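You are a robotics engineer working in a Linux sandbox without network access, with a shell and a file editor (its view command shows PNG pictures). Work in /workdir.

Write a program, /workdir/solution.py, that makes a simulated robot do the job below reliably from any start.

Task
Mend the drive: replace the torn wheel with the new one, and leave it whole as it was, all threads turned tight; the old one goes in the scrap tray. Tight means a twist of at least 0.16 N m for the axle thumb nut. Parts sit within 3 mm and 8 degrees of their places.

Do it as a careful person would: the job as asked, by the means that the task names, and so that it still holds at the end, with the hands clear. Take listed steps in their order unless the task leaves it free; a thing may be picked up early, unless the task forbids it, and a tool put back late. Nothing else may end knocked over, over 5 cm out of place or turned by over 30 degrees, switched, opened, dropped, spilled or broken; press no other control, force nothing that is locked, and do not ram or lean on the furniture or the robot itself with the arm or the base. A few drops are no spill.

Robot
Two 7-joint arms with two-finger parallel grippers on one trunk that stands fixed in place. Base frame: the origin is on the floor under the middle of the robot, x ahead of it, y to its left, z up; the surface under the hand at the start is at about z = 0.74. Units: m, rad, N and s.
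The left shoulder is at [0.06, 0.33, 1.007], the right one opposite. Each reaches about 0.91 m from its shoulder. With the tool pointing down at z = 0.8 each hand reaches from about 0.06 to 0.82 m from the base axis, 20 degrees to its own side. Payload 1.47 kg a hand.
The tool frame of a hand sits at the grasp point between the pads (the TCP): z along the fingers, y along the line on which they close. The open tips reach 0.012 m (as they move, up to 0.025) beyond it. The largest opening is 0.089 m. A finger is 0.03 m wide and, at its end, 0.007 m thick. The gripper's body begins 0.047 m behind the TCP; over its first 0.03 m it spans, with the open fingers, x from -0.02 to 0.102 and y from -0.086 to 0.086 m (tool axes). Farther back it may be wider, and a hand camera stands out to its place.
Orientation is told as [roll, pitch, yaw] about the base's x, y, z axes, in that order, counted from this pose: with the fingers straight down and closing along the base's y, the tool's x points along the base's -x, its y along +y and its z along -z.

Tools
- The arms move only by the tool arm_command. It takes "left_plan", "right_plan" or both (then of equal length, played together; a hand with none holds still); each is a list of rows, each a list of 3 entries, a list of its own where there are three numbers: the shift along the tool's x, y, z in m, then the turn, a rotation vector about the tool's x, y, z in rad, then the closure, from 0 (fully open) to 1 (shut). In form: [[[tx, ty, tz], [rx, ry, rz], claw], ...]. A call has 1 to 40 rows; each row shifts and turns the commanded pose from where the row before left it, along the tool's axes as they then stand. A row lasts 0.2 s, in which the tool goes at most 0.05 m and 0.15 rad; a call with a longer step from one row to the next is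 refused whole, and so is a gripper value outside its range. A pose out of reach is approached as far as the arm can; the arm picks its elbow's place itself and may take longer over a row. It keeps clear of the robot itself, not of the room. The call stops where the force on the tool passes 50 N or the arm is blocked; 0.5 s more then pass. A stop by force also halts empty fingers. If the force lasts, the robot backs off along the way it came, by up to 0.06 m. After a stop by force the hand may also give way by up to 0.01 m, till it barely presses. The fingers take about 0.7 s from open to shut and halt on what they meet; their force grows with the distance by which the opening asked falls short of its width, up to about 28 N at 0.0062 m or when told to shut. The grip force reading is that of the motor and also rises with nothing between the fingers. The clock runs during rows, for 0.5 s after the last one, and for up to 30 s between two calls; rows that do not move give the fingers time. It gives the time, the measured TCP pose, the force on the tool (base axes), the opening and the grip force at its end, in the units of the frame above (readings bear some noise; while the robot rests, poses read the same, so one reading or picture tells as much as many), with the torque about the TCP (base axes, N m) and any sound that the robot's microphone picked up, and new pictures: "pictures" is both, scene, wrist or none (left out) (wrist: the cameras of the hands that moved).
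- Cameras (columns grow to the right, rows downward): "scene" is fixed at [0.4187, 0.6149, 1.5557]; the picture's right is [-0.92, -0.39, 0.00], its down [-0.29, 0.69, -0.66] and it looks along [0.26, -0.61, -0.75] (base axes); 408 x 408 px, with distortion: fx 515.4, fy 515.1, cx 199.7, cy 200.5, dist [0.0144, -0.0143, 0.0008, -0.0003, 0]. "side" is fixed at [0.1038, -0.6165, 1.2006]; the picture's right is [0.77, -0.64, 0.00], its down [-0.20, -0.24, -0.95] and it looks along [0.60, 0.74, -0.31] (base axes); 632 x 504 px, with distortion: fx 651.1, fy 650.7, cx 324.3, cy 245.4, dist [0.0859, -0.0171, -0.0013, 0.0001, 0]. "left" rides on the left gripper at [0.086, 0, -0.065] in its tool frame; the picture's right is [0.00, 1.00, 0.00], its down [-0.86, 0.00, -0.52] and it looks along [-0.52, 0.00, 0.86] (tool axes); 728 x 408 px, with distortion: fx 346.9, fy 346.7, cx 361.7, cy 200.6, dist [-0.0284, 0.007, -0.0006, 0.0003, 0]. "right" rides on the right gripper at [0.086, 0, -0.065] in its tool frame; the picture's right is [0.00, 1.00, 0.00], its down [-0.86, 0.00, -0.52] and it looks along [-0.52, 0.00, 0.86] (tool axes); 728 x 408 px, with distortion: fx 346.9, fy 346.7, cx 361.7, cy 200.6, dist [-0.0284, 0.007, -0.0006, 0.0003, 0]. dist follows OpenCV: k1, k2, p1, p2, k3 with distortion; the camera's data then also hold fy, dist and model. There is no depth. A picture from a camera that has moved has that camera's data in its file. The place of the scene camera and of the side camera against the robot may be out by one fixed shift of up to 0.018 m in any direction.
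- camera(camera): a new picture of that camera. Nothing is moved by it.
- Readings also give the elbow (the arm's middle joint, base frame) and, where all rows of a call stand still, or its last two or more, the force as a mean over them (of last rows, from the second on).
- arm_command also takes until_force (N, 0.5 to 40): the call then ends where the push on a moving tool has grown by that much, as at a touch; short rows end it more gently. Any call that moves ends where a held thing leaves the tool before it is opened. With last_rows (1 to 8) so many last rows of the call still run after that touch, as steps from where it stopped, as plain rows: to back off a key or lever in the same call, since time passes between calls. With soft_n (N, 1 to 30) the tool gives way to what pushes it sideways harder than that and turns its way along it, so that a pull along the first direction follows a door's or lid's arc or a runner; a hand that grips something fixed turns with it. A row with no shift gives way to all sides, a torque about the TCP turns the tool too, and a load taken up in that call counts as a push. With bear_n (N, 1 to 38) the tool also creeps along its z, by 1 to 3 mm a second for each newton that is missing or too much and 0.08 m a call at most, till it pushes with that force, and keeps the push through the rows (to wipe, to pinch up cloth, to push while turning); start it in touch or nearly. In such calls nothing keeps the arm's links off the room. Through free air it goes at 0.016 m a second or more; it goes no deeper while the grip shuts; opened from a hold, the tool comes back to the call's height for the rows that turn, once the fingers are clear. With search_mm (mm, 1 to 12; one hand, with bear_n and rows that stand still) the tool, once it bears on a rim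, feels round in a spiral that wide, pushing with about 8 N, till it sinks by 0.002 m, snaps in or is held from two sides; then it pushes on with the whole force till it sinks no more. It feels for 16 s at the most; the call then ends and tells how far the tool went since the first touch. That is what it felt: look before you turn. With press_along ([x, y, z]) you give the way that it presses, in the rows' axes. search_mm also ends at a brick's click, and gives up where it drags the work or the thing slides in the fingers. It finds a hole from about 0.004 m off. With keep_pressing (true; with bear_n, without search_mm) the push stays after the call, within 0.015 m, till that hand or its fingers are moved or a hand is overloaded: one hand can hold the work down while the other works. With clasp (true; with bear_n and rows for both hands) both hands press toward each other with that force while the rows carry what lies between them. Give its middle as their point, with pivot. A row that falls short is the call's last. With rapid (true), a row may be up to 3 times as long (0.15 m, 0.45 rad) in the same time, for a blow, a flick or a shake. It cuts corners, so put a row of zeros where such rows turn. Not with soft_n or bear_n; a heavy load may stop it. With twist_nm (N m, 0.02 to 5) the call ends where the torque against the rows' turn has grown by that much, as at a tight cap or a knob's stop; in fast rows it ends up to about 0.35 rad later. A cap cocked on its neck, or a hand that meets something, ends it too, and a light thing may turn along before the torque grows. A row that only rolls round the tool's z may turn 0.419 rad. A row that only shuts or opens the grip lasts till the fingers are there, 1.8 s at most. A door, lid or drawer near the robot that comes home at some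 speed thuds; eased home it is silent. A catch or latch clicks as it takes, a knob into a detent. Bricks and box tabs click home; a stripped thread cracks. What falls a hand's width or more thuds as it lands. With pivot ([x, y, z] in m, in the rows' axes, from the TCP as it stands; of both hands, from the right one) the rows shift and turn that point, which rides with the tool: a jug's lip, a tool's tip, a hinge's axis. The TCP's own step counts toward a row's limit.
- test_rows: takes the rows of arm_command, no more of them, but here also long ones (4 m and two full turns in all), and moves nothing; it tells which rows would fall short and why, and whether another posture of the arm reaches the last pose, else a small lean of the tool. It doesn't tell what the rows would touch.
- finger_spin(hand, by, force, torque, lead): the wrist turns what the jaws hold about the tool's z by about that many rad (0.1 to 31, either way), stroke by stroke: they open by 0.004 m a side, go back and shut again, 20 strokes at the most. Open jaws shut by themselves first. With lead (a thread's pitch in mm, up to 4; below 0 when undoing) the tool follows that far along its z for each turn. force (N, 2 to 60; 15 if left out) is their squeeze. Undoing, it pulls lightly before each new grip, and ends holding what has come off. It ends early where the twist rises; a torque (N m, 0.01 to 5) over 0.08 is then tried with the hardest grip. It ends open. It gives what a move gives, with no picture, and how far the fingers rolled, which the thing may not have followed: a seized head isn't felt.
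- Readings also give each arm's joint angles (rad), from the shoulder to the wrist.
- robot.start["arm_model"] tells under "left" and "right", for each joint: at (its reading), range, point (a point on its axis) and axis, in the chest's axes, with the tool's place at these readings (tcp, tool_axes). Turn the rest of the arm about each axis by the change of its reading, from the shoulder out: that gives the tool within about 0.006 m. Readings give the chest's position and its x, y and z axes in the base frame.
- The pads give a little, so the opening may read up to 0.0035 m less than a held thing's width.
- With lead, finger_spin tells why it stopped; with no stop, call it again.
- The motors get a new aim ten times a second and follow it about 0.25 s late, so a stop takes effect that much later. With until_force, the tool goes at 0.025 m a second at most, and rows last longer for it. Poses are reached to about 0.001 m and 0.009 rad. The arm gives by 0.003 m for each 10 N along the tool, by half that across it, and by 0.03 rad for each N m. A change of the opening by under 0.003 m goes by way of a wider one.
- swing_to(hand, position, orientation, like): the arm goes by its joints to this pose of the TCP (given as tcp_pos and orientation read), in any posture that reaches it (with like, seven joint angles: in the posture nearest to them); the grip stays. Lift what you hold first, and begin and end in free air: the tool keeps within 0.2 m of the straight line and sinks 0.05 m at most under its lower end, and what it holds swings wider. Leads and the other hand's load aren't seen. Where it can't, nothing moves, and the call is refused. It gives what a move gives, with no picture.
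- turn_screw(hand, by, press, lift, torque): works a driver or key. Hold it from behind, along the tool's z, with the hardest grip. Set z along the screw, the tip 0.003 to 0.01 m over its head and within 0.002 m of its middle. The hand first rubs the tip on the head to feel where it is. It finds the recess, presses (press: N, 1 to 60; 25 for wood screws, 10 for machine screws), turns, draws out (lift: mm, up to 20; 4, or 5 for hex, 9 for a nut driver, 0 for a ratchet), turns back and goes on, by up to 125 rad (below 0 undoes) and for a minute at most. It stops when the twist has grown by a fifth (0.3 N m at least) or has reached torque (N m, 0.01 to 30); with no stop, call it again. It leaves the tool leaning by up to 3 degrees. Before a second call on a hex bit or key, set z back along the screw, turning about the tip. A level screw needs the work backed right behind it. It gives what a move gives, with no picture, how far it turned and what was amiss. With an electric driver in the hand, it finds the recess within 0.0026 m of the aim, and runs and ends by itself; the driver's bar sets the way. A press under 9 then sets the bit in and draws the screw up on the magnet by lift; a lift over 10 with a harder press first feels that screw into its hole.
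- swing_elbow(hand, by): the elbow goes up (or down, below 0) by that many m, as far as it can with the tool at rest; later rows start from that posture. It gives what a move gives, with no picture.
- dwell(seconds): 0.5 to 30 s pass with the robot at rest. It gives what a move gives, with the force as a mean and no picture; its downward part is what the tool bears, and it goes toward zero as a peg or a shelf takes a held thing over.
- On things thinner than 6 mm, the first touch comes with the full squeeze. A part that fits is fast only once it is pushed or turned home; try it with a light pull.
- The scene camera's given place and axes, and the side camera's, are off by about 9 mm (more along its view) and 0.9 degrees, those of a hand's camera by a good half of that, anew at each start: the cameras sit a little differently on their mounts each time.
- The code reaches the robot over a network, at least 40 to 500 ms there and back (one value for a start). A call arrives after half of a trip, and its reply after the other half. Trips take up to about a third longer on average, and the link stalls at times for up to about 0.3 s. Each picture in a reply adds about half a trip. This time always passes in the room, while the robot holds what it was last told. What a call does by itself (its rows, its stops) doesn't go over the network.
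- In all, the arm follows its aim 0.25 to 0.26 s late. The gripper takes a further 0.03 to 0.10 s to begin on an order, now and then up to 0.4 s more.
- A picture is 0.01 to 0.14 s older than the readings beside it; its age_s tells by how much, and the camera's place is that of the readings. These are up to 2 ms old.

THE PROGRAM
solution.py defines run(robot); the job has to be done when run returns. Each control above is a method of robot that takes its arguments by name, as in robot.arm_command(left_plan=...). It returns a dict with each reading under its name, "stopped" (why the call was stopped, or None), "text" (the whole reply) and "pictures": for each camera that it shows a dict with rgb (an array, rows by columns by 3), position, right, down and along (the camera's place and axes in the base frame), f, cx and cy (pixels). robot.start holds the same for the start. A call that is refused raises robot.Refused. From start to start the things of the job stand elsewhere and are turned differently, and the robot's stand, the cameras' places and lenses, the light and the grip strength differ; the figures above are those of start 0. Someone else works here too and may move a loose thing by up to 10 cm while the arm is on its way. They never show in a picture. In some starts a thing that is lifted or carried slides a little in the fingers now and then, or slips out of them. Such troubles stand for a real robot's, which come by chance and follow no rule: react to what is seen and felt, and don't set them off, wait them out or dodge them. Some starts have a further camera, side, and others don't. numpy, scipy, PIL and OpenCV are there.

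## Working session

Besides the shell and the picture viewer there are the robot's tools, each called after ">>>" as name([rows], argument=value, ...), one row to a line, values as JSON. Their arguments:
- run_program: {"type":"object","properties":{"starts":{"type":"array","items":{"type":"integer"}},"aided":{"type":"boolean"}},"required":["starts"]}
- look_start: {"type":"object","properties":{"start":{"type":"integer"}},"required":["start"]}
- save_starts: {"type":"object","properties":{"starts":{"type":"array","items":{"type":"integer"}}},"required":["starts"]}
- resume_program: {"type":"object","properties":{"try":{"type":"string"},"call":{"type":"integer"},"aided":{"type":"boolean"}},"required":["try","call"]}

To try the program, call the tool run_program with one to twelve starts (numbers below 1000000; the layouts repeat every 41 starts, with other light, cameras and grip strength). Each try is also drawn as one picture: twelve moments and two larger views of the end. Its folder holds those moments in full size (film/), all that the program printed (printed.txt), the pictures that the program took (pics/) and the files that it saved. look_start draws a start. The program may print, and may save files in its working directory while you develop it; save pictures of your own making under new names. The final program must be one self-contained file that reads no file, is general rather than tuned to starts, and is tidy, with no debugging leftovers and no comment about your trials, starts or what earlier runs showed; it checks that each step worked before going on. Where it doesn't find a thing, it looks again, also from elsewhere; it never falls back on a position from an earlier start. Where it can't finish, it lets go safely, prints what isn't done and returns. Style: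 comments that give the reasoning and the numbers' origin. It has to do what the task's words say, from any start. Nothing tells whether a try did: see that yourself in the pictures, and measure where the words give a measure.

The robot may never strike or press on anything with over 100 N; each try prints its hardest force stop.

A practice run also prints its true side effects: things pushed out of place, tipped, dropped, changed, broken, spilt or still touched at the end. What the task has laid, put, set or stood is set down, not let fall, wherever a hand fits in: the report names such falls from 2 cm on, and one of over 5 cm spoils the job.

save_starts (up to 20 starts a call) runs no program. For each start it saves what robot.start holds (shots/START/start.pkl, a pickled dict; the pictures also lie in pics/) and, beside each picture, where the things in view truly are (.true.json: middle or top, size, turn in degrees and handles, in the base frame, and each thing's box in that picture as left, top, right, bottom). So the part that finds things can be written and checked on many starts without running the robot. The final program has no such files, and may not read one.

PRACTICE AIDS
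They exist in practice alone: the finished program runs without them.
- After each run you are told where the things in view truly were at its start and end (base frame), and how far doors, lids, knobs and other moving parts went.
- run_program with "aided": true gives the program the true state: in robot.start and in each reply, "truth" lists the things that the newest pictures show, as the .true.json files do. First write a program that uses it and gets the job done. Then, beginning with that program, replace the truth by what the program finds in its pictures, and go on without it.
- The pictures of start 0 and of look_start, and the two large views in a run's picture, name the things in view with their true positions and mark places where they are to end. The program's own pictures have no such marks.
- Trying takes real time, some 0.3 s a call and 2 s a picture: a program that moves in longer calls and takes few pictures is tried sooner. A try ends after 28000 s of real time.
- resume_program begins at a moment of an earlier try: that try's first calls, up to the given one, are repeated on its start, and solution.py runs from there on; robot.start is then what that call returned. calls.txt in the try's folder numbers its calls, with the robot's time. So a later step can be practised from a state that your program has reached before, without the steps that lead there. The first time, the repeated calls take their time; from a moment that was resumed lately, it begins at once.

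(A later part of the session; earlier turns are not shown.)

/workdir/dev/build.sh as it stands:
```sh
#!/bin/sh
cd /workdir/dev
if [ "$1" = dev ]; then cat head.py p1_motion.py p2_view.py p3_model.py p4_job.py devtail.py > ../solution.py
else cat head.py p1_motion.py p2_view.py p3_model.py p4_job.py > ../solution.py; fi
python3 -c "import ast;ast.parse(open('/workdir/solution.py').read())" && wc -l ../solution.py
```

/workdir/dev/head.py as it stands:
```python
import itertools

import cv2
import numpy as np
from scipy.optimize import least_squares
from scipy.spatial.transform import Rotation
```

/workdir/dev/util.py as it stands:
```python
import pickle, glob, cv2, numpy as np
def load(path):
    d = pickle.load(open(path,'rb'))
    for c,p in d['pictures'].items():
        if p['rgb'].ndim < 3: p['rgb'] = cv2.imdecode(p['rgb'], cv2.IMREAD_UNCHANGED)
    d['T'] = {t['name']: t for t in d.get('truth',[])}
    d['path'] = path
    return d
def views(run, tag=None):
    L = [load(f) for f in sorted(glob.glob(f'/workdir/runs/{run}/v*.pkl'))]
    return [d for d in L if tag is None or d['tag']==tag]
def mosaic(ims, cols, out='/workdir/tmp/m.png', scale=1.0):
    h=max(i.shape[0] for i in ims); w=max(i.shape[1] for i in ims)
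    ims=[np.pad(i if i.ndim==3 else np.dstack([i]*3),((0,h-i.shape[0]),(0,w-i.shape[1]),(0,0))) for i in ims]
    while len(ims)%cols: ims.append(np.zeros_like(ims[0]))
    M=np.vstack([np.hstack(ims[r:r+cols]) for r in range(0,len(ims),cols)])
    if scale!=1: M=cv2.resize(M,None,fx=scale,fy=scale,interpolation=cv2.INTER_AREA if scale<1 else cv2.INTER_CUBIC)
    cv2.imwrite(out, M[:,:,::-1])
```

```bash
cd /workdir/dev; sed -n 421,900p p4_job.py; cat devtail.py
```

```text
    def spin(self, hand, angle, torque):
        """Turns the nut, inward for a positive angle; returns why that stopped early, or ''."""
        hand.reply = self.robot.finger_spin(hand=hand.side, by=angle, force=15, torque=torque,
                                            lead=float(np.sign(angle)) * PITCH)
        hand.set_opening(hand.opening)
        return hand.reply["stopped"] or ""

    def follow_nut(self, hand):
        """Measures how high the nut stands by now, and sets the open fingers round it again."""
        self.confirm(hand, NUT, 0.005)
        hand.settle(Pose(self.at[NUT].p + grip_in_part(NUT, 0.0, 0.0).p, hand.pose.yaw))

    def unscrew(self, hand):
        """About seven turns, of which a call makes three; it ends holding the nut once it is off."""
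        for _ in range(8):
            self.spin(hand, -31.0, 0.5)
            if hand.opening < NUT.grip_width + 0.004:
                self.at[NUT] = Pose(hand.pose.p - grip_in_part(NUT, 0.0, 0.0).p, hand.pose.yaw)
                return
            self.follow_nut(hand)
        raise Trouble("the nut does not come off")

    def tighten(self):
        """Tight is what the wrist feels as the twist asked for while the nut is seen on the disc."""
        hand = self.hands[0]
        self.approach(hand, NUT)
        for _ in range(8):
            stopped = self.spin(hand, 31.0, TIGHTEN_TO)
            self.follow_nut(hand)
            if "twist" in stopped and self.at[NUT].p[2] < SEAT[NUT] + 0.002:
                hand.rise()
                return
        raise Trouble("the nut does not turn tight")

    # The steps

    def survey(self):
        """Nothing is taken apart before the new wheel and the tray have been seen."""
        missing = [NEW_WHEEL, TRAY]
        for view in self.lookouts(self.active):
            missing = [part for part in missing
                       if not self.recognise(view, part, MAT_MIDDLE, MAT_HALF)]
            if not missing:
                return
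        raise Trouble(f"the {missing[0].name} is nowhere to be seen")

    def take_off(self, part):
        self.bring(part, lambda: None, lambda: not self.on_axle(part))

    def scrap(self):
        self.bring(OLD_WHEEL, lambda: self.at[TRAY].at_height(TRAY_FLOOR),
                   lambda: self.in_tray(OLD_WHEEL))

    def put_on(self, part):
        highest = (NUT_START if part is NUT else SEAT[part]) + 0.0025
        self.bring(part, lambda: self.axle.at_height(SEAT[part]),
                   lambda: self.on_axle(part) and self.at[part].p[2] < highest)

    def let_go(self):
        """Sets down whatever is still held, and takes the hands away."""
        hand = self.active
        for _ in range(3):
            if hand and hand.part:
                try:
                    self.set_down(hand, self.free_place(hand, hand.part, hand.hold, hand))
                except (Trouble, self.robot.Refused) as trouble:
                    print(f"While letting go: {trouble}.")
        for hand in self.hands:
            try:
                hand.retire()
            except (Trouble, self.robot.Refused) as trouble:
                print(f"While taking the {hand.side} hand away: {trouble}.")


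def run(robot):
    job = Job(robot)
    steps = [("find the drive", job.measure_drive),
             ("find the new wheel and the scrap tray", job.survey),
             ("take the nut off", lambda: job.take_off(NUT)),
             ("take the disc off", lambda: job.take_off(DISC)),
             ("put the torn wheel in the scrap tray", job.scrap),
             ("put the new wheel on", lambda: job.put_on(NEW_WHEEL)),
             ("put the disc on", lambda: job.put_on(DISC)),
             ("put the nut on", lambda: job.put_on(NUT)),
             ("turn the nut tight", job.tighten)]
    setbacks = 0
    while steps:
        try:
            steps[0][1]()
            print(f"Done: {steps.pop(0)[0]}.")
        except (Trouble, robot.Refused) as trouble:
            setbacks += 1
            if not isinstance(trouble, Setback) or setbacks > 4:
                print(f"Stopped: {trouble}.")
                print("Not done: " + "; ".join(name for name, _ in steps) + ".")
                break
            print(f"Trying again: {trouble}.")
    job.let_go()


# ---- dev only ----
import pickle as _pickle, traceback as _tb, sys as _sys, time as _time
_NAMES={'nut':'axle thumb nut','disc':'clamp disc'}
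class Recorder:
    def __init__(s, robot):
        s._r = robot; s.start = robot.start; s.Refused = robot.Refused; s.n = 0; s.log = open('calls_log.txt','w'); s.T={}; s.job=None
    def note(s,*a): print('      #',*a,file=s.log,flush=True)
    def __getattr__(s, name):
        f = getattr(s._r, name)
        def call(**kw):
            s.n += 1
            r = f(**kw)
            side = kw.get('hand') or ('left' if 'left_plan' in kw or kw.get('camera')=='left' else 'right')
            st=[fr.name for fr in _tb.extract_stack()[:-1] if fr.name not in('<lambda>','command','run','_run','<module>','bring','call')][-3:]
            if r.get('truth'): s.T={t['name']:t for t in r['truth']}
            if r.get('pictures'):
                h=[h for h in s.job.hands if h.side==side][0]
                d=dict(r); d['tag']='/'.join(st); d['mount']=h.mount; d['part']=h.part.name if h.part else None
                d['at']={p.name:(q.p,q.yaw,q.lean) for p,q in s.job.at.items()}; d['hold']=(h.hold.p,h.hold.yaw,h.hold.lean) if h.hold else None
                d['axle']=(s.job.axle.p,s.job.axle.yaw) if s.job.axle else None
                d['pictures'] = {c: dict(p, rgb=cv2.imencode('.png', p['rgb'])[1]) for c,p in r['pictures'].items()}
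                _pickle.dump(d, open('v%03d.pkl' % s.n, 'wb'))
            opts = {k:(len(v) if k.endswith('plan') else v) for k,v in kw.items() if k not in('hand','like','position','orientation')}
            extra = {k:v for k,v in r.items() if k not in ('text','pictures','truth','stopped','time_s') and not k.startswith(('left','right','chest'))}
            j=r.get(side+'_joint angles') or [0]*7
            print(s.n, r.get('time_s'), '/'.join(st), name if name!='arm_command' else '', *[f'{k}={v}' for k,v in opts.items()], r.get(side+'_tcp_pos'), r.get(side+'_orientation'), 'F', r.get(side+'_wrist_force'), 'Tz', (r.get(side+'_torque') or [0,0,0])[2], 'w', r.get(side+'_gripper_width'), 'j237', j[1],j[2],j[6], extra or '', '|', r.get('stopped') or '', file=s.log, flush=True)
            return r
        return call
def _err(rec,part,pose):
    t=rec.T.get(_NAMES.get(part.name,part.name))
    if not t: return ''
    e=(pose.p+pose.R[:,2]*part.height/2-t['centre'])*1e3
    return f"err {np.round(e,1)} yaw {np.degrees(wrap(pose.yaw-np.radians(t['yaw']),part.period)) if part.period else 0:.1f} truth {t['centre']} tilt {t['tilt']}"
_run=run
def run(robot):
    global fit
    rec=Recorder(robot); np.set_printoptions(precision=4,suppress=True,linewidth=200)
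    init,recog,mh,md,fit0=Job.__init__,Job.recognise,Job.measure_hold,Job.measure_drive,fit
    shares=[]
    def fit(*a,**k):
        r=fit0(*a,**k); shares.append(round(r[1],2)); return r
    def _init(s,r): init(s,r); rec.job=s
    def _recog(s,view,part,*a,**k):
        shares.clear(); ok=recog(s,view,part,*a,**k)
        rec.note('recognise',part.name,ok,shares,*( (s.at[part].p,_err(rec,part,s.at[part])) if ok else (rec.T.get(_NAMES.get(part.name,part.name),''),))); return ok
    def _mh(s,hand):
        shares.clear(); r=mh(s,hand); rec.note('hold',hand.part.name,shares,hand.hold.p*1e3,'tilt %.1f'%np.degrees(hand.hold.tilt),_err(rec,hand.part,hand.part_pose)); return r
    def _md(s):
        md(s); rec.note('axle',s.axle.p,np.degrees(s.axle.yaw),_err(rec,OLD_WHEEL,s.at[OLD_WHEEL]),[h.mount*1e3 for h in s.hands])
    Job.__init__,Job.recognise,Job.measure_hold,Job.measure_drive=_init,_recog,_mh,_md
    import builtins
    def _p(*a,**k):
        builtins.print(*a,**k)
        if 'file' not in k: rec.note('PRINT',*a)
    globals()['print']=_p
    _run(rec)
```

```bash
cd /workdir; ls; cat dev/summ.py dev/lg.sh dev/pv.py; nproc; free -g; ./dev/build.sh dev
```

```text
dev
pics
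runs
shots
solution.py
start0
tmp
import sys,re,glob,numpy as np
for run in sorted(sum((glob.glob(f'/workdir/runs/{a}*') for a in sys.argv[1:]),[])):
    L=open(run+'/calls_log.txt').read().splitlines(); print('==',run.split('/')[-1]); n=0; prev=''
    for l in L:
        if l[0]!=' ':
            n=l.split()[0]; why=l.split('|')[-1].strip() if '|' in l else ''
            F=re.search(r' F \[(.*?)\]',l); f=np.linalg.norm([float(x) for x in F.group(1).split(',')]) if F else 0
            j=re.search(r'j237 (\S+) (\S+) (\S+)',l)
            odd = 'search_mm' in l or 'swing_to' in l and int(n)>2 or f>9 or abs(float(j.group(2)))>1.3 or (why and not ('changed by' in why and ('set_down' in l or 'sink' in l)) and 'come off' not in why and 'twist at the wrist rose' not in why)
            if odd: print(re.sub(r"\{'stopped.*?\} ",'',l)[:260].replace('left_plan=','L').replace('right_plan=','R'))
        else:
            e=re.search(r'err \[(.*?)\] yaw (\S+)',l); big=e and (np.abs([float(x) for x in e.group(1).split()]).max()>(4 if 'tray' in l else 2) or abs(float(e.group(2)))>2)
            sh=re.search(r'\[([\d., ]*)\]',l); shs=[float(x) for x in sh.group(1).split(',') if x.strip()] if sh and ('recog' in l or 'hold' in l) else [1]
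            low= not shs or max(shs)<0.66 or len(shs)>2
            if big or low or 'False' in l or ('PRINT' in l and 'Done' not in l): print('  ',n,l.strip()[:230])
#!/bin/sh
# compact log view: lg.sh run from to
sed -e 's/left_plan=/L/; s/right_plan=/R/; s/ pictures=wrist/ pic/; s/the force on the tool changed by as much as was asked/TOUCH/' /workdir/runs/$1/calls_log.txt | awk -v a=${2:-0} -v b=${3:-9999} '{ if ($1 ~ /^[0-9]+$/) n=$1+0; if (n>=a && n<=b) print }' | cut -c1-${4:-230}
import sys; sys.path.insert(0,'/workdir/dev')
from util import *
import os
ims=[]
for a in sys.argv[2:]:
    run,n=(a.split(':') if ':' in a else (sys.argv[1],a))
    d=load(f'/workdir/runs/{run}/v{int(n):03d}.pkl'); im=list(d['pictures'].values())[0]['rgb'].copy()
    cv2.putText(im,f"{run} {n} {d['tag']}",(5,15),0,0.45,(255,255,0),1); ims.append(im)
mosaic(ims,2)
2
               total        used        free      shared  buff/cache   available
Mem:               3           0           3           0           0           3
Swap:              0           0           0
1279 ../solution.py
```

>>> run_program(starts=[1,2,3,4,6,7,8,10,11,12,13,15], aided=true)

```text
start 1: the program ran to its end; ended at 677 s after 173 calls; force stops 0; side effects: none; picture: runs/014_start1/film.png
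truly, at the start (base frame, m): new wheel middle [0.667, -0.329, 0.757], turned -134.0 degrees; clamp disc middle [0.565, -0.13, 0.832], turned -90.0 degrees; axle thumb nut middle [0.565, -0.13, 0.846], turned -90.0 degrees; torn wheel middle [0.565, -0.13, 0.809], turned -90.0 degrees; scrap top [0.606, 0.138, 0.744], turned -105.0 degrees; scrap tray middle [0.606, 0.138, 0.752], turned -105.0 degrees
truly, at the end (base frame, m): new wheel middle [0.565, -0.13, 0.809], turned -150.0 degrees; clamp disc middle [0.565, -0.13, 0.832], turned 76.0 degrees; axle thumb nut middle [0.565, -0.13, 0.846], turned -64.0 degrees; torn wheel middle [0.608, 0.137, 0.761], turned -75.0 degrees; scrap top [0.606, 0.138, 0.744], turned -105.0 degrees; colour tile middle [0.505, 0.82, 0.749], turned -82.0 degrees
Done: find the drive.
Done: find the new wheel and the scrap tray.
Done: take the nut off.
Done: take the disc off.
Done: put the torn wheel in the scrap tray.
Done: put the new wheel on.
Done: put the disc on.
Done: put the nut on.
Done: turn the nut tight.

start 2: the program ran to its end; ended at 632 s after 165 calls; force stops 0; side effects: none; picture: runs/014_start2/film.png
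truly, at the start (base frame, m): new wheel middle [0.555, -0.167, 0.757], turned -107.0 degrees; clamp disc middle [0.615, 0.07, 0.832], turned -90.0 degrees; axle thumb nut middle [0.615, 0.07, 0.846], turned -90.0 degrees; torn wheel middle [0.615, 0.07, 0.809], turned -90.0 degrees; scrap top [0.555, 0.257, 0.744], turned -75.0 degrees; scrap tray middle [0.555, 0.257, 0.752], turned -75.0 degrees
truly, at the end (base frame, m): new wheel middle [0.615, 0.07, 0.809], turned -90.0 degrees; clamp disc middle [0.615, 0.07, 0.832], turned -109.0 degrees; axle thumb nut middle [0.615, 0.07, 0.846], turned 55.0 degrees; torn wheel middle [0.556, 0.255, 0.761], turned -86.0 degrees; scrap top [0.555, 0.257, 0.744], turned -75.0 degrees; scrap tray middle [0.555, 0.257, 0.752], turned -75.0 degrees
Done: find the drive.
Done: find the new wheel and the scrap tray.
Done: take the nut off.
Done: take the disc off.
Done: put the torn wheel in the scrap tray.
Done: put the new wheel on.
Done: put the disc on.
Done: put the nut on.
Done: turn the nut tight.

start 3: the program ran to its end; ended at 618 s after 165 calls; force stops 0; side effects: none; picture: runs/014_start3/film.png
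truly, at the start (base frame, m): new wheel middle [0.582, -0.161, 0.757], turned -70.0 degrees; clamp disc middle [0.615, 0.02, 0.832], turned -90.0 degrees; axle thumb nut middle [0.615, 0.02, 0.846], turned -90.0 degrees; torn wheel middle [0.615, 0.02, 0.809], turned -90.0 degrees; scrap top [0.551, 0.277, 0.744], turned -85.0 degrees
truly, at the end (base frame, m): new wheel middle [0.615, 0.02, 0.809], turned -30.0 degrees; clamp disc middle [0.615, 0.02, 0.832], turned -90.0 degrees; axle thumb nut middle [0.615, 0.02, 0.846], turned 85.0 degrees; torn wheel middle [0.551, 0.277, 0.761], turned -55.0 degrees; scrap top [0.551, 0.277, 0.744], turned -85.0 degrees; scrap tray middle [0.551, 0.277, 0.752], turned -85.0 degrees
Done: find the drive.
Done: find the new wheel and the scrap tray.
Done: take the nut off.
Done: take the disc off.
Done: put the torn wheel in the scrap tray.
Done: put the new wheel on.
Done: put the disc on.
Done: put the nut on.
Done: turn the nut tight.

start 4: the program ran to its end; ended at 1049 s after 218 calls; force stops 1, the hardest at 56 N; side effects: none; picture: runs/014_start4/film.png
truly, at the start (base frame, m): new wheel middle [0.734, -0.423, 0.757], turned 1.0 degrees; clamp disc middle [0.615, -0.13, 0.832], turned -90.0 degrees; axle thumb nut middle [0.615, -0.13, 0.846], turned -90.0 degrees; torn wheel middle [0.615, -0.13, 0.809], turned -90.0 degrees; scrap top [0.558, 0.061, 0.744], turned -102.0 degrees; scrap tray middle [0.558, 0.061, 0.752], turned -102.0 degrees
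truly, at the end (base frame, m): new wheel middle [0.615, -0.13, 0.809], turned 26.0 degrees; clamp disc middle [0.615, -0.13, 0.832], turned 84.0 degrees; axle thumb nut middle [0.616, -0.13, 0.846], turned 92.0 degrees; torn wheel middle [0.558, 0.061, 0.761], turned -72.0 degrees; scrap top [0.558, 0.061, 0.744], turned -102.0 degrees; colour tile middle [0.555, 0.82, 0.749], turned -82.0 degrees
Done: find the drive.
Done: find the new wheel and the scrap tray.
Trying again: the nut slipped out of the fingers.
Done: take the nut off.
Done: take the disc off.
Trying again: the torn wheel slipped out of the fingers.
Trying again: the right arm did not get through (stopped in row 4 (right hand): the force on the tool passed its limit at 56 N (the readings are from after the stop); the commanded pose is now the measured one).
Trying again: the torn wheel slipped out of the fingers.
Done: put the torn wheel in the scrap tray.
Done: put the new wheel on.
Trying again: the disc slipped out of the fingers.
Done: put the disc on.
Done: put the nut on.
Stopped: the nut does not turn tight.
Not done: turn the nut tight.

start 6: the program ran to its end; ended at 650 s after 174 calls; force stops 0; side effects: none; picture: runs/014_start6/film.png
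truly, at the start (base frame, m): new wheel middle [0.505, -0.394, 0.757], turned 2.0 degrees; clamp disc middle [0.565, -0.13, 0.832], turned -90.0 degrees; axle thumb nut middle [0.565, -0.13, 0.846], turned -90.0 degrees; torn wheel middle [0.565, -0.13, 0.809], turned -90.0 degrees; scrap top [0.518, 0.101, 0.744], turned -106.0 degrees; scrap tray middle [0.518, 0.101, 0.752], turned -106.0 degrees
truly, at the end (base frame, m): new wheel middle [0.565, -0.13, 0.809], turned 30.0 degrees; clamp disc middle [0.565, -0.13, 0.832], turned -7.0 degrees; axle thumb nut middle [0.565, -0.13, 0.846], turned -25.0 degrees; torn wheel middle [0.518, 0.103, 0.761], turned -76.0 degrees; scrap top [0.518, 0.101, 0.744], turned -106.0 degrees; colour tile middle [0.505, 0.82, 0.749], turned -82.0 degrees
Done: find the drive.
Done: find the new wheel and the scrap tray.
Done: take the nut off.
Done: take the disc off.
Done: put the torn wheel in the scrap tray.
Trying again: the new wheel has moved.
Done: put the new wheel on.
Done: put the disc on.
Done: put the nut on.
Done: turn the nut tight.

start 7: the program ran to its end; ended at 636 s after 167 calls; force stops 0; side effects: none; picture: runs/014_start7/film.png
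truly, at the start (base frame, m): new wheel middle [0.629, -0.158, 0.757], turned 124.0 degrees; clamp disc middle [0.565, -0.03, 0.832], turned -90.0 degrees; axle thumb nut middle [0.565, -0.03, 0.846], turned -90.0 degrees; torn wheel middle [0.565, -0.03, 0.809], turned -90.0 degrees; scrap top [0.56, 0.151, 0.744], turned -91.0 degrees; scrap tray middle [0.56, 0.151, 0.752], turned -91.0 degrees
truly, at the end (base frame, m): new wheel middle [0.565, -0.03, 0.809], turned 150.0 degrees; clamp disc middle [0.565, -0.03, 0.832], turned -106.0 degrees; axle thumb nut middle [0.565, -0.03, 0.846], turned -20.0 degrees; torn wheel middle [0.561, 0.151, 0.761], turned -81.0 degrees; scrap top [0.56, 0.151, 0.744], turned -91.0 degrees; scrap tray middle [0.56, 0.151, 0.752], turned -91.0 degrees
Done: find the drive.
Done: find the new wheel and the scrap tray.
Done: take the nut off.
Done: take the disc off.
Done: put the torn wheel in the scrap tray.
Done: put the new wheel on.
Done: put the disc on.
Done: put the nut on.
Done: turn the nut tight.

start 8: the program ran to its end; ended at 608 s after 163 calls; force stops 0; side effects: none; picture: runs/014_start8/film.png
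truly, at the start (base frame, m): new wheel middle [0.52, -0.246, 0.757], turned -37.0 degrees; clamp disc middle [0.565, -0.08, 0.832], turned -90.0 degrees; axle thumb nut middle [0.565, -0.08, 0.846], turned -90.0 degrees; torn wheel middle [0.565, -0.08, 0.809], turned -90.0 degrees; scrap top [0.621, 0.132, 0.744], turned -96.0 degrees; scrap tray middle [0.621, 0.132, 0.752], turned -96.0 degrees
truly, at the end (base frame, m): new wheel middle [0.565, -0.08, 0.809], turned -30.0 degrees; clamp disc middle [0.565, -0.08, 0.832], turned -105.0 degrees; axle thumb nut middle [0.565, -0.08, 0.846], turned -85.0 degrees; torn wheel middle [0.621, 0.132, 0.761], turned -66.0 degrees; scrap top [0.621, 0.132, 0.744], turned -96.0 degrees
Done: find the drive.
Done: find the new wheel and the scrap tray.
Done: take the nut off.
Done: take the disc off.
Done: put the torn wheel in the scrap tray.
Done: put the new wheel on.
Done: put the disc on.
Done: put the nut on.
Done: turn the nut tight.

start 10: the program ran to its end; ended at 647 s after 165 calls; force stops 0; side effects: none; picture: runs/014_start10/film.png
truly, at the start (base frame, m): new wheel middle [0.538, -0.244, 0.757], turned 157.0 degrees; clamp disc middle [0.665, -0.13, 0.832], turned -90.0 degrees; axle thumb nut middle [0.665, -0.13, 0.846], turned -90.0 degrees; torn wheel middle [0.665, -0.13, 0.809], turned -90.0 degrees; scrap top [0.636, 0.083, 0.744], turned -78.0 degrees
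truly, at the end (base frame, m): new wheel middle [0.665, -0.13, 0.809], turned 150.0 degrees; clamp disc middle [0.665, -0.13, 0.832], turned -87.0 degrees; axle thumb nut middle [0.665, -0.13, 0.846], turned -105.0 degrees; torn wheel middle [0.638, 0.082, 0.761], turned -67.0 degrees; scrap top [0.636, 0.083, 0.744], turned -78.0 degrees; colour tile middle [0.605, 0.82, 0.749], turned -82.0 degrees
Done: find the drive.
Done: find the new wheel and the scrap tray.
Done: take the nut off.
Done: take the disc off.
Done: put the torn wheel in the scrap tray.
Done: put the new wheel on.
Done: put the disc on.
Done: put the nut on.
Done: turn the nut tight.

start 11: the program ran to its end; ended at 733 s after 203 calls; force stops 0; side effects: none; picture: runs/014_start11/film.png
truly, at the start (base frame, m): new wheel middle [0.748, -0.392, 0.757], turned -85.0 degrees; clamp disc middle [0.715, -0.13, 0.832], turned -90.0 degrees; axle thumb nut middle [0.715, -0.13, 0.846], turned -90.0 degrees; torn wheel middle [0.715, -0.13, 0.809], turned -90.0 degrees; scrap top [0.707, 0.13, 0.744], turned -61.0 degrees
truly, at the end (base frame, m): new wheel middle [0.715, -0.13, 0.809], turned -90.0 degrees; clamp disc middle [0.715, -0.129, 0.832], turned -81.0 degrees; axle thumb nut middle [0.715, -0.13, 0.846], turned -91.0 degrees; torn wheel middle [0.707, 0.129, 0.761], turned -32.0 degrees; scrap top [0.707, 0.13, 0.744], turned -61.0 degrees; colour tile middle [0.655, 0.82, 0.749], turned -82.0 degrees
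Trying again: the left arm did not get through (it fell short).
Done: find the drive.
Done: find the new wheel and the scrap tray.
Done: take the nut off.
Done: take the disc off.
Done: put the torn wheel in the scrap tray.
Done: put the new wheel on.
Done: put the disc on.
Done: put the nut on.
Done: turn the nut tight.

start 12: the program ran to its end; ended at 633 s after 171 calls; force stops 0; side effects: none; picture: runs/014_start12/film.png
truly, at the start (base frame, m): new wheel middle [0.568, -0.325, 0.757], turned -149.0 degrees; clamp disc middle [0.565, -0.13, 0.832], turned -90.0 degrees; axle thumb nut middle [0.565, -0.13, 0.846], turned -90.0 degrees; torn wheel middle [0.565, -0.13, 0.809], turned -90.0 degrees; scrap top [0.599, 0.142, 0.744], turned -78.0 degrees; scrap tray middle [0.599, 0.142, 0.752], turned -78.0 degrees
truly, at the end (base frame, m): new wheel middle [0.565, -0.13, 0.809], turned -150.0 degrees; clamp disc middle [0.565, -0.13, 0.832], turned -125.0 degrees; axle thumb nut middle [0.565, -0.13, 0.846], turned -86.0 degrees; torn wheel middle [0.6, 0.141, 0.761], turned -48.0 degrees; scrap top [0.599, 0.142, 0.744], turned -78.0 degrees; colour tile middle [0.505, 0.82, 0.749], turned -82.0 degrees
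Done: find the drive.
Done: find the new wheel and the scrap tray.
Done: take the nut off.
Done: take the disc off.
Done: put the torn wheel in the scrap tray.
Done: put the new wheel on.
Done: put the disc on.
Done: put the nut on.
Done: turn the nut tight.

start 13: the program ran to its end; ended at 727 s after 188 calls; force stops 1, the hardest at 53 N; side effects: none; picture: runs/014_start13/film.png
truly, at the start (base frame, m): new wheel middle [0.447, -0.156, 0.757], turned 94.0 degrees; clamp disc middle [0.565, 0.02, 0.832], turned -90.0 degrees; axle thumb nut middle [0.565, 0.02, 0.846], turned -90.0 degrees; torn wheel middle [0.565, 0.02, 0.809], turned -90.0 degrees; scrap top [0.55, 0.272, 0.744], turned -67.0 degrees; scrap tray middle [0.55, 0.272, 0.752], turned -67.0 degrees
truly, at the end (base frame, m): new wheel middle [0.565, 0.02, 0.809], turned 90.0 degrees; clamp disc middle [0.565, 0.02, 0.832], turned -162.0 degrees; axle thumb nut middle [0.565, 0.02, 0.846], turned 145.0 degrees; torn wheel middle [0.55, 0.27, 0.761], turned -37.0 degrees; scrap top [0.55, 0.272, 0.744], turned -67.0 degrees; scrap tray middle [0.55, 0.272, 0.752], turned -67.0 degrees
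Done: find the drive.
Done: find the new wheel and the scrap tray.
Done: take the nut off.
Trying again: the disc slipped out of the fingers.
Trying again: the left arm did not get through (stopped in row 3 (left hand): the force on the tool passed its limit at 53 N (the readings are from after the stop); the commanded pose is now the measured one).
Done: take the disc off.
Done: put the torn wheel in the scrap tray.
Trying again: the new wheel slipped out of the fingers.
Done: put the new wheel on.
Done: put the disc on.
Done: put the nut on.
Done: turn the nut tight.

start 15: the program ran to its end; ended at 683 s after 184 calls; force stops 0; side effects: none; picture: runs/014_start15/film.png
truly, at the start (base frame, m): new wheel middle [0.699, -0.14, 0.757], turned -67.0 degrees; clamp disc middle [0.565, 0.02, 0.832], turned -90.0 degrees; axle thumb nut middle [0.565, 0.02, 0.846], turned -90.0 degrees; torn wheel middle [0.565, 0.02, 0.809], turned -90.0 degrees; scrap top [0.505, 0.215, 0.744], turned -116.0 degrees; scrap tray middle [0.505, 0.215, 0.752], turned -116.0 degrees
truly, at the end (base frame, m): new wheel middle [0.565, 0.02, 0.809], turned -30.0 degrees; clamp disc middle [0.565, 0.021, 0.832], turned -166.0 degrees; axle thumb nut middle [0.565, 0.02, 0.846], turned 124.0 degrees; torn wheel middle [0.504, 0.215, 0.761], turned -46.0 degrees; scrap top [0.505, 0.215, 0.744], turned -116.0 degrees; scrap tray middle [0.505, 0.215, 0.752], turned -116.0 degrees
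Done: find the drive.
Done: find the new wheel and the scrap tray.
Done: take the nut off.
Done: take the disc off.
Trying again: the scrap tray is not where it was.
Trying again: the scrap tray is not where it was.
Done: put the torn wheel in the scrap tray.
Done: put the new wheel on.
Done: put the disc on.
Done: put the nut on.
Done: turn the nut tight.
```

```bash
cd /workdir; python3 dev/summ.py 014_start4 014_start13 014_start11 014_start15
```

```text
== 014_start11
13 35.7 calibration_views/use/retire swing_to [0.5008, -0.4997, 1.0001] [0.002, 0.003, -1.168] F [-0.6, 0.4, -0.4] Tz -0.03 w 0.0888 j237 -0.01 -0.028 -2.344  | 
   16 # PRINT Trying again: the left arm did not get through (it fell short).
28 77.5 calibration_views/use/retire swing_to [0.4997, -0.501, 1.0002] [0.002, 0.003, -1.169] F [0.5, 0.5, 1.5] Tz -0.03 w 0.0888 j237 -0.012 -0.084 -2.344  | 
   38 # recognise new wheel False [0.41, 0.43, 0.31, 0.3, 0.44, 0.28, 0.4, 0.45, 0.32, 0.32, 0.43, 0.31] {'name': 'new wheel', 'centre': [0.748, -0.392, 0.757], 'size': [0.115, 0.116, 0.034], 'yaw': -85.0, 'tilt': 0, 'foot_top_z': [0.74
   38 # recognise scrap tray True [0.97] [0.712  0.1319 0.74  ] err [5.  1.9 0.5] yaw -0.2 truth [0.707, 0.13, 0.752] tilt 0
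   40 # recognise new wheel False [0.33, 0.35, 0.0, 0.0, 0.35, 0.36, 0.37, 0.35, 0.0, 0.0, 0.28, 0.35] {'name': 'new wheel', 'centre': [0.748, -0.392, 0.757], 'size': [0.115, 0.116, 0.034], 'yaw': -85.0, 'tilt': 0, 'foot_top_z': [0.74, 
   43 # recognise new wheel False [0.18, 0.26, 0.29, 0.29, 0.4, 0.43, 0.21, 0.28, 0.24, 0.26, 0.4, 0.37] {'name': 'new wheel', 'centre': [0.748, -0.392, 0.757], 'size': [0.115, 0.116, 0.034], 'yaw': -85.0, 'tilt': 0, 'foot_top_z': [0.74
   120 # hold torn wheel [0.68, 0.66, 0.19, 0.68, 0.2] [  0.2523   0.1504 -48.2164] tilt 0.2 err [0.3 0.1 0.9] yaw 0.0 truth [0.711, 0.132, 0.888] tilt 0
== 014_start13
13 35.5 calibration_views/use/retire swing_to [0.5012, 0.4988, 1.0006] [0.0, 0.0, 1.168] F [0.6, -0.2, -0.7] Tz -0.01 w 0.0888 j237 -0.01 -0.11 -2.339  | 
63 317.5 take/lift/feel  L8 until_force=10 [0.5656, 0.0204, 0.8728] [-0.005, 0.002, -0.004] F [1.0, -1.1, -0.4] Tz 0.04 w 0.0077 j237 0.529 0.38 -2.461 | stopped in row 8 (left hand): the force on the tool changed by as much as was asked; the commande
   63 # PRINT Trying again: the disc slipped out of the fingers.
64 319.1 take_off/rise/move  L5 [0.5656, 0.0204, 0.8731] [-0.007, 0.011, 0.0] F [0.1, -1.0, 0.0] Tz -0.05 w 0.0077 j237 0.536 0.386 -2.459 {'stops so far': '1, the hardest at 53 N', 'stopped in row 3 (left hand)': 'the force on the tool passed its lim
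   64 # PRINT Trying again: the left arm did not get through (stopped in row 3 (left hand): the force on the tool passed its limit at 53 N (the readings are from after the stop); the commanded pose is now the measured one).
   109 # PRINT Trying again: the new wheel slipped out of the fingers.
== 014_start15
13 31.1 calibration_views/use/retire swing_to [0.5008, 0.4989, 1.0005] [0.002, -0.005, 1.168] F [-0.9, 0.6, -0.4] Tz -0.01 w 0.0889 j237 -0.016 -0.108 -2.334  | 
26 60.1 lookouts/use/retire swing_to [0.5013, -0.4983, 0.9999] [0.003, 0.0, -1.169] F [-0.6, 0.5, -0.2] Tz 0.0 w 0.0889 j237 -0.012 -0.199 -2.337  | 
   82 # recognise scrap tray False [0.49, 0.06, 0.05, 0.47] {'name': 'scrap tray', 'centre': [0.505, 0.215, 0.752], 'size': [0.17, 0.17, 0.025], 'yaw': -116.0, 'tilt': 0, 'foot_top_z': [0.74, 0.765]}
   82 # PRINT Trying again: the scrap tray is not where it was.
   86 # recognise scrap tray False [0.43, 0.08, 0.04, 0.1] {'name': 'scrap tray', 'centre': [0.505, 0.215, 0.752], 'size': [0.17, 0.17, 0.025], 'yaw': -116.0, 'tilt': 0, 'foot_top_z': [0.74, 0.765]}
   86 # PRINT Trying again: the scrap tray is not where it was.
99 365.6 approach/use/retire swing_to [0.5003, 0.5002, 1.0002] [-0.003, 0.002, 1.169] F [0.0, -0.1, -0.1] Tz 0.0 w 0.0884 j237 -0.017 -0.726 -2.335  | 
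149 462.7 approach/use/retire swing_to [0.5001, 0.5001, 1.0005] [0.0, 0.002, 1.171] F [-0.9, 0.7, 0.2] Tz -0.01 w 0.0886 j237 -0.014 -0.412 -2.335  | 
== 014_start4
13 27.9 calibration_views/use/retire swing_to [0.4995, -0.5007, 1.0001] [0.002, 0.0, -1.173] F [-0.4, 0.7, -0.6] Tz -0.02 w 0.0892 j237 -0.014 -0.045 -2.34  | 
   25 # recognise new wheel True [0.89, 0.94] [ 0.7327 -0.4192  0.74  ] err [-1.3  3.8 -0. ] yaw 1.0 truth [0.734, -0.423, 0.757] tilt 0
26 57.3 lookouts/use/retire swing_to [0.4994, 0.5013, 0.9999] [-0.002, -0.002, 1.168] F [-0.2, -0.4, -1.1] Tz -0.02 w 0.0888 j237 -0.016 -0.216 -2.344  | 
46 264.5 take_off/set_down/move  R8 [0.4796, -0.099, 0.8042] [-0.005, -0.003, 0.002] F [0.2, -0.6, 0.2] Tz 0.01 w 0.0001 j237 0.356 0.66 -2.386 {'heard': 'thud', 'stopped in row 8 (right hand)': 'the held thing left the tool; the commanded pose is no
   46 # PRINT Trying again: the nut slipped out of the fingers.
76 319.5 take/lift/feel  R16 until_force=10 [0.6152, -0.1298, 0.8548] [0.004, 0.002, 1.046] F [-1.9, -0.2, 0.3] Tz 0.0 w 0.0098 j237 0.517 0.059 2.463 | stopped in row 7 (right hand): the force on the tool changed by as much as was asked; the command
   76 # PRINT Trying again: the torn wheel slipped out of the fingers.
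77 320.8 scrap/rise/move  R6 [0.6151, -0.1299, 0.8556] [0.007, 0.007, 1.044] F [2.9, 0.3, 0.0] Tz -0.15 w 0.0098 j237 0.52 0.052 2.463 {'stops so far': '1, the hardest at 56 N', 'stopped in row 4 (right hand)': 'the force on the tool passed its limit
   77 # PRINT Trying again: the right arm did not get through (stopped in row 4 (right hand): the force on the tool passed its limit at 56 N (the readings are from after the stop); the commanded pose is now the measured one).
   87 # PRINT Trying again: the torn wheel slipped out of the fingers.
139 422.7 lift/rise/move  R10 [0.5409, -0.2611, 0.8804] [-0.007, -0.007, 1.106] F [-0.4, -0.6, 0.3] Tz -0.01 w 0.0001 j237 0.154 -0.113 2.157 {'stops so far': '1, the hardest at 56 N', 'stopped in row 8 (right hand)': 'the held thing left the tool; t
   139 # PRINT Trying again: the disc slipped out of the fingers.
   169 # recognise nut True [0.89] [ 0.4566 -0.0727  0.7398] err [-0.4 -2.7 -0.2] yaw 0.0 truth [0.457, -0.07, 0.748] tilt 180
   175 # hold nut [0.87] [  1.4609  -0.0283 -30.7725] tilt 0.2 err [-0.5  0.5 -4.4] yaw 0.0 truth [0.617, -0.126, 0.901] tilt 180
   178 # hold nut [0.88] [  1.3318   0.0556 -30.8688] tilt 0.4 err [ 0.3 -0.4 -4. ] yaw 0.0 truth [0.615, -0.129, 0.869] tilt 180
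   181 # hold nut [0.8] [  1.3683  -0.0387 -30.802 ] tilt 0.6 err [-0.3 -0.1 -3.6] yaw 0.0 truth [0.616, -0.13, 0.854] tilt 180
   185 # recognise nut True [0.88] [ 0.6152 -0.1296  0.8349] err [-0.7  0.4 -3.1] yaw 0.0 truth [0.616, -0.13, 0.846] tilt 180
   187 # recognise nut True [0.87] [ 0.6152 -0.1296  0.8346] err [-0.7  0.4 -3.4] yaw 0.0 truth [0.616, -0.13, 0.846] tilt 180
   189 # recognise nut True [0.91] [ 0.6154 -0.1297  0.8341] err [-0.6  0.3 -3.9] yaw 0.0 truth [0.616, -0.13, 0.846] tilt 180
   193 # recognise nut True [0.79] [ 0.6151 -0.1297  0.834 ] err [-0.9  0.3 -4. ] yaw 0.0 truth [0.616, -0.13, 0.846] tilt 180
   196 # recognise nut True [0.88] [ 0.6147 -0.1291  0.8338] err [-0.4 -0.1 -4.2] yaw 0.0 truth [0.615, -0.129, 0.846] tilt 180
   199 # recognise nut True [0.9] [ 0.615  -0.13    0.8338] err [-0.1 -0.1 -4.2] yaw 0.0 truth [0.615, -0.13, 0.846] tilt 180
   202 # recognise nut True [0.87] [ 0.615  -0.1301  0.8339] err [ 0.  -0.2 -4.1] yaw 0.0 truth [0.615, -0.13, 0.846] tilt 180
   205 # recognise nut True [0.92] [ 0.6148 -0.1294  0.834 ] err [-0.2  0.6 -4. ] yaw 0.0 truth [0.615, -0.13, 0.846] tilt 180
   208 # recognise nut True [0.84] [ 0.6149 -0.1299  0.8338] err [-0.2  0.  -4.2] yaw 0.0 truth [0.615, -0.13, 0.846] tilt 180
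   211 # recognise nut True [0.79] [ 0.6149 -0.1301  0.8336] err [-0.2 -0.2 -4.4] yaw 0.0 truth [0.615, -0.13, 0.846] tilt 180
   214 # recognise nut True [0.84] [ 0.615  -0.1297  0.834 ] err [-1.   0.3 -4. ] yaw 0.0 truth [0.616, -0.13, 0.846] tilt 180
   215 # PRINT Stopped: the nut does not turn tight.
   215 # PRINT Not done: turn the nut tight.
```

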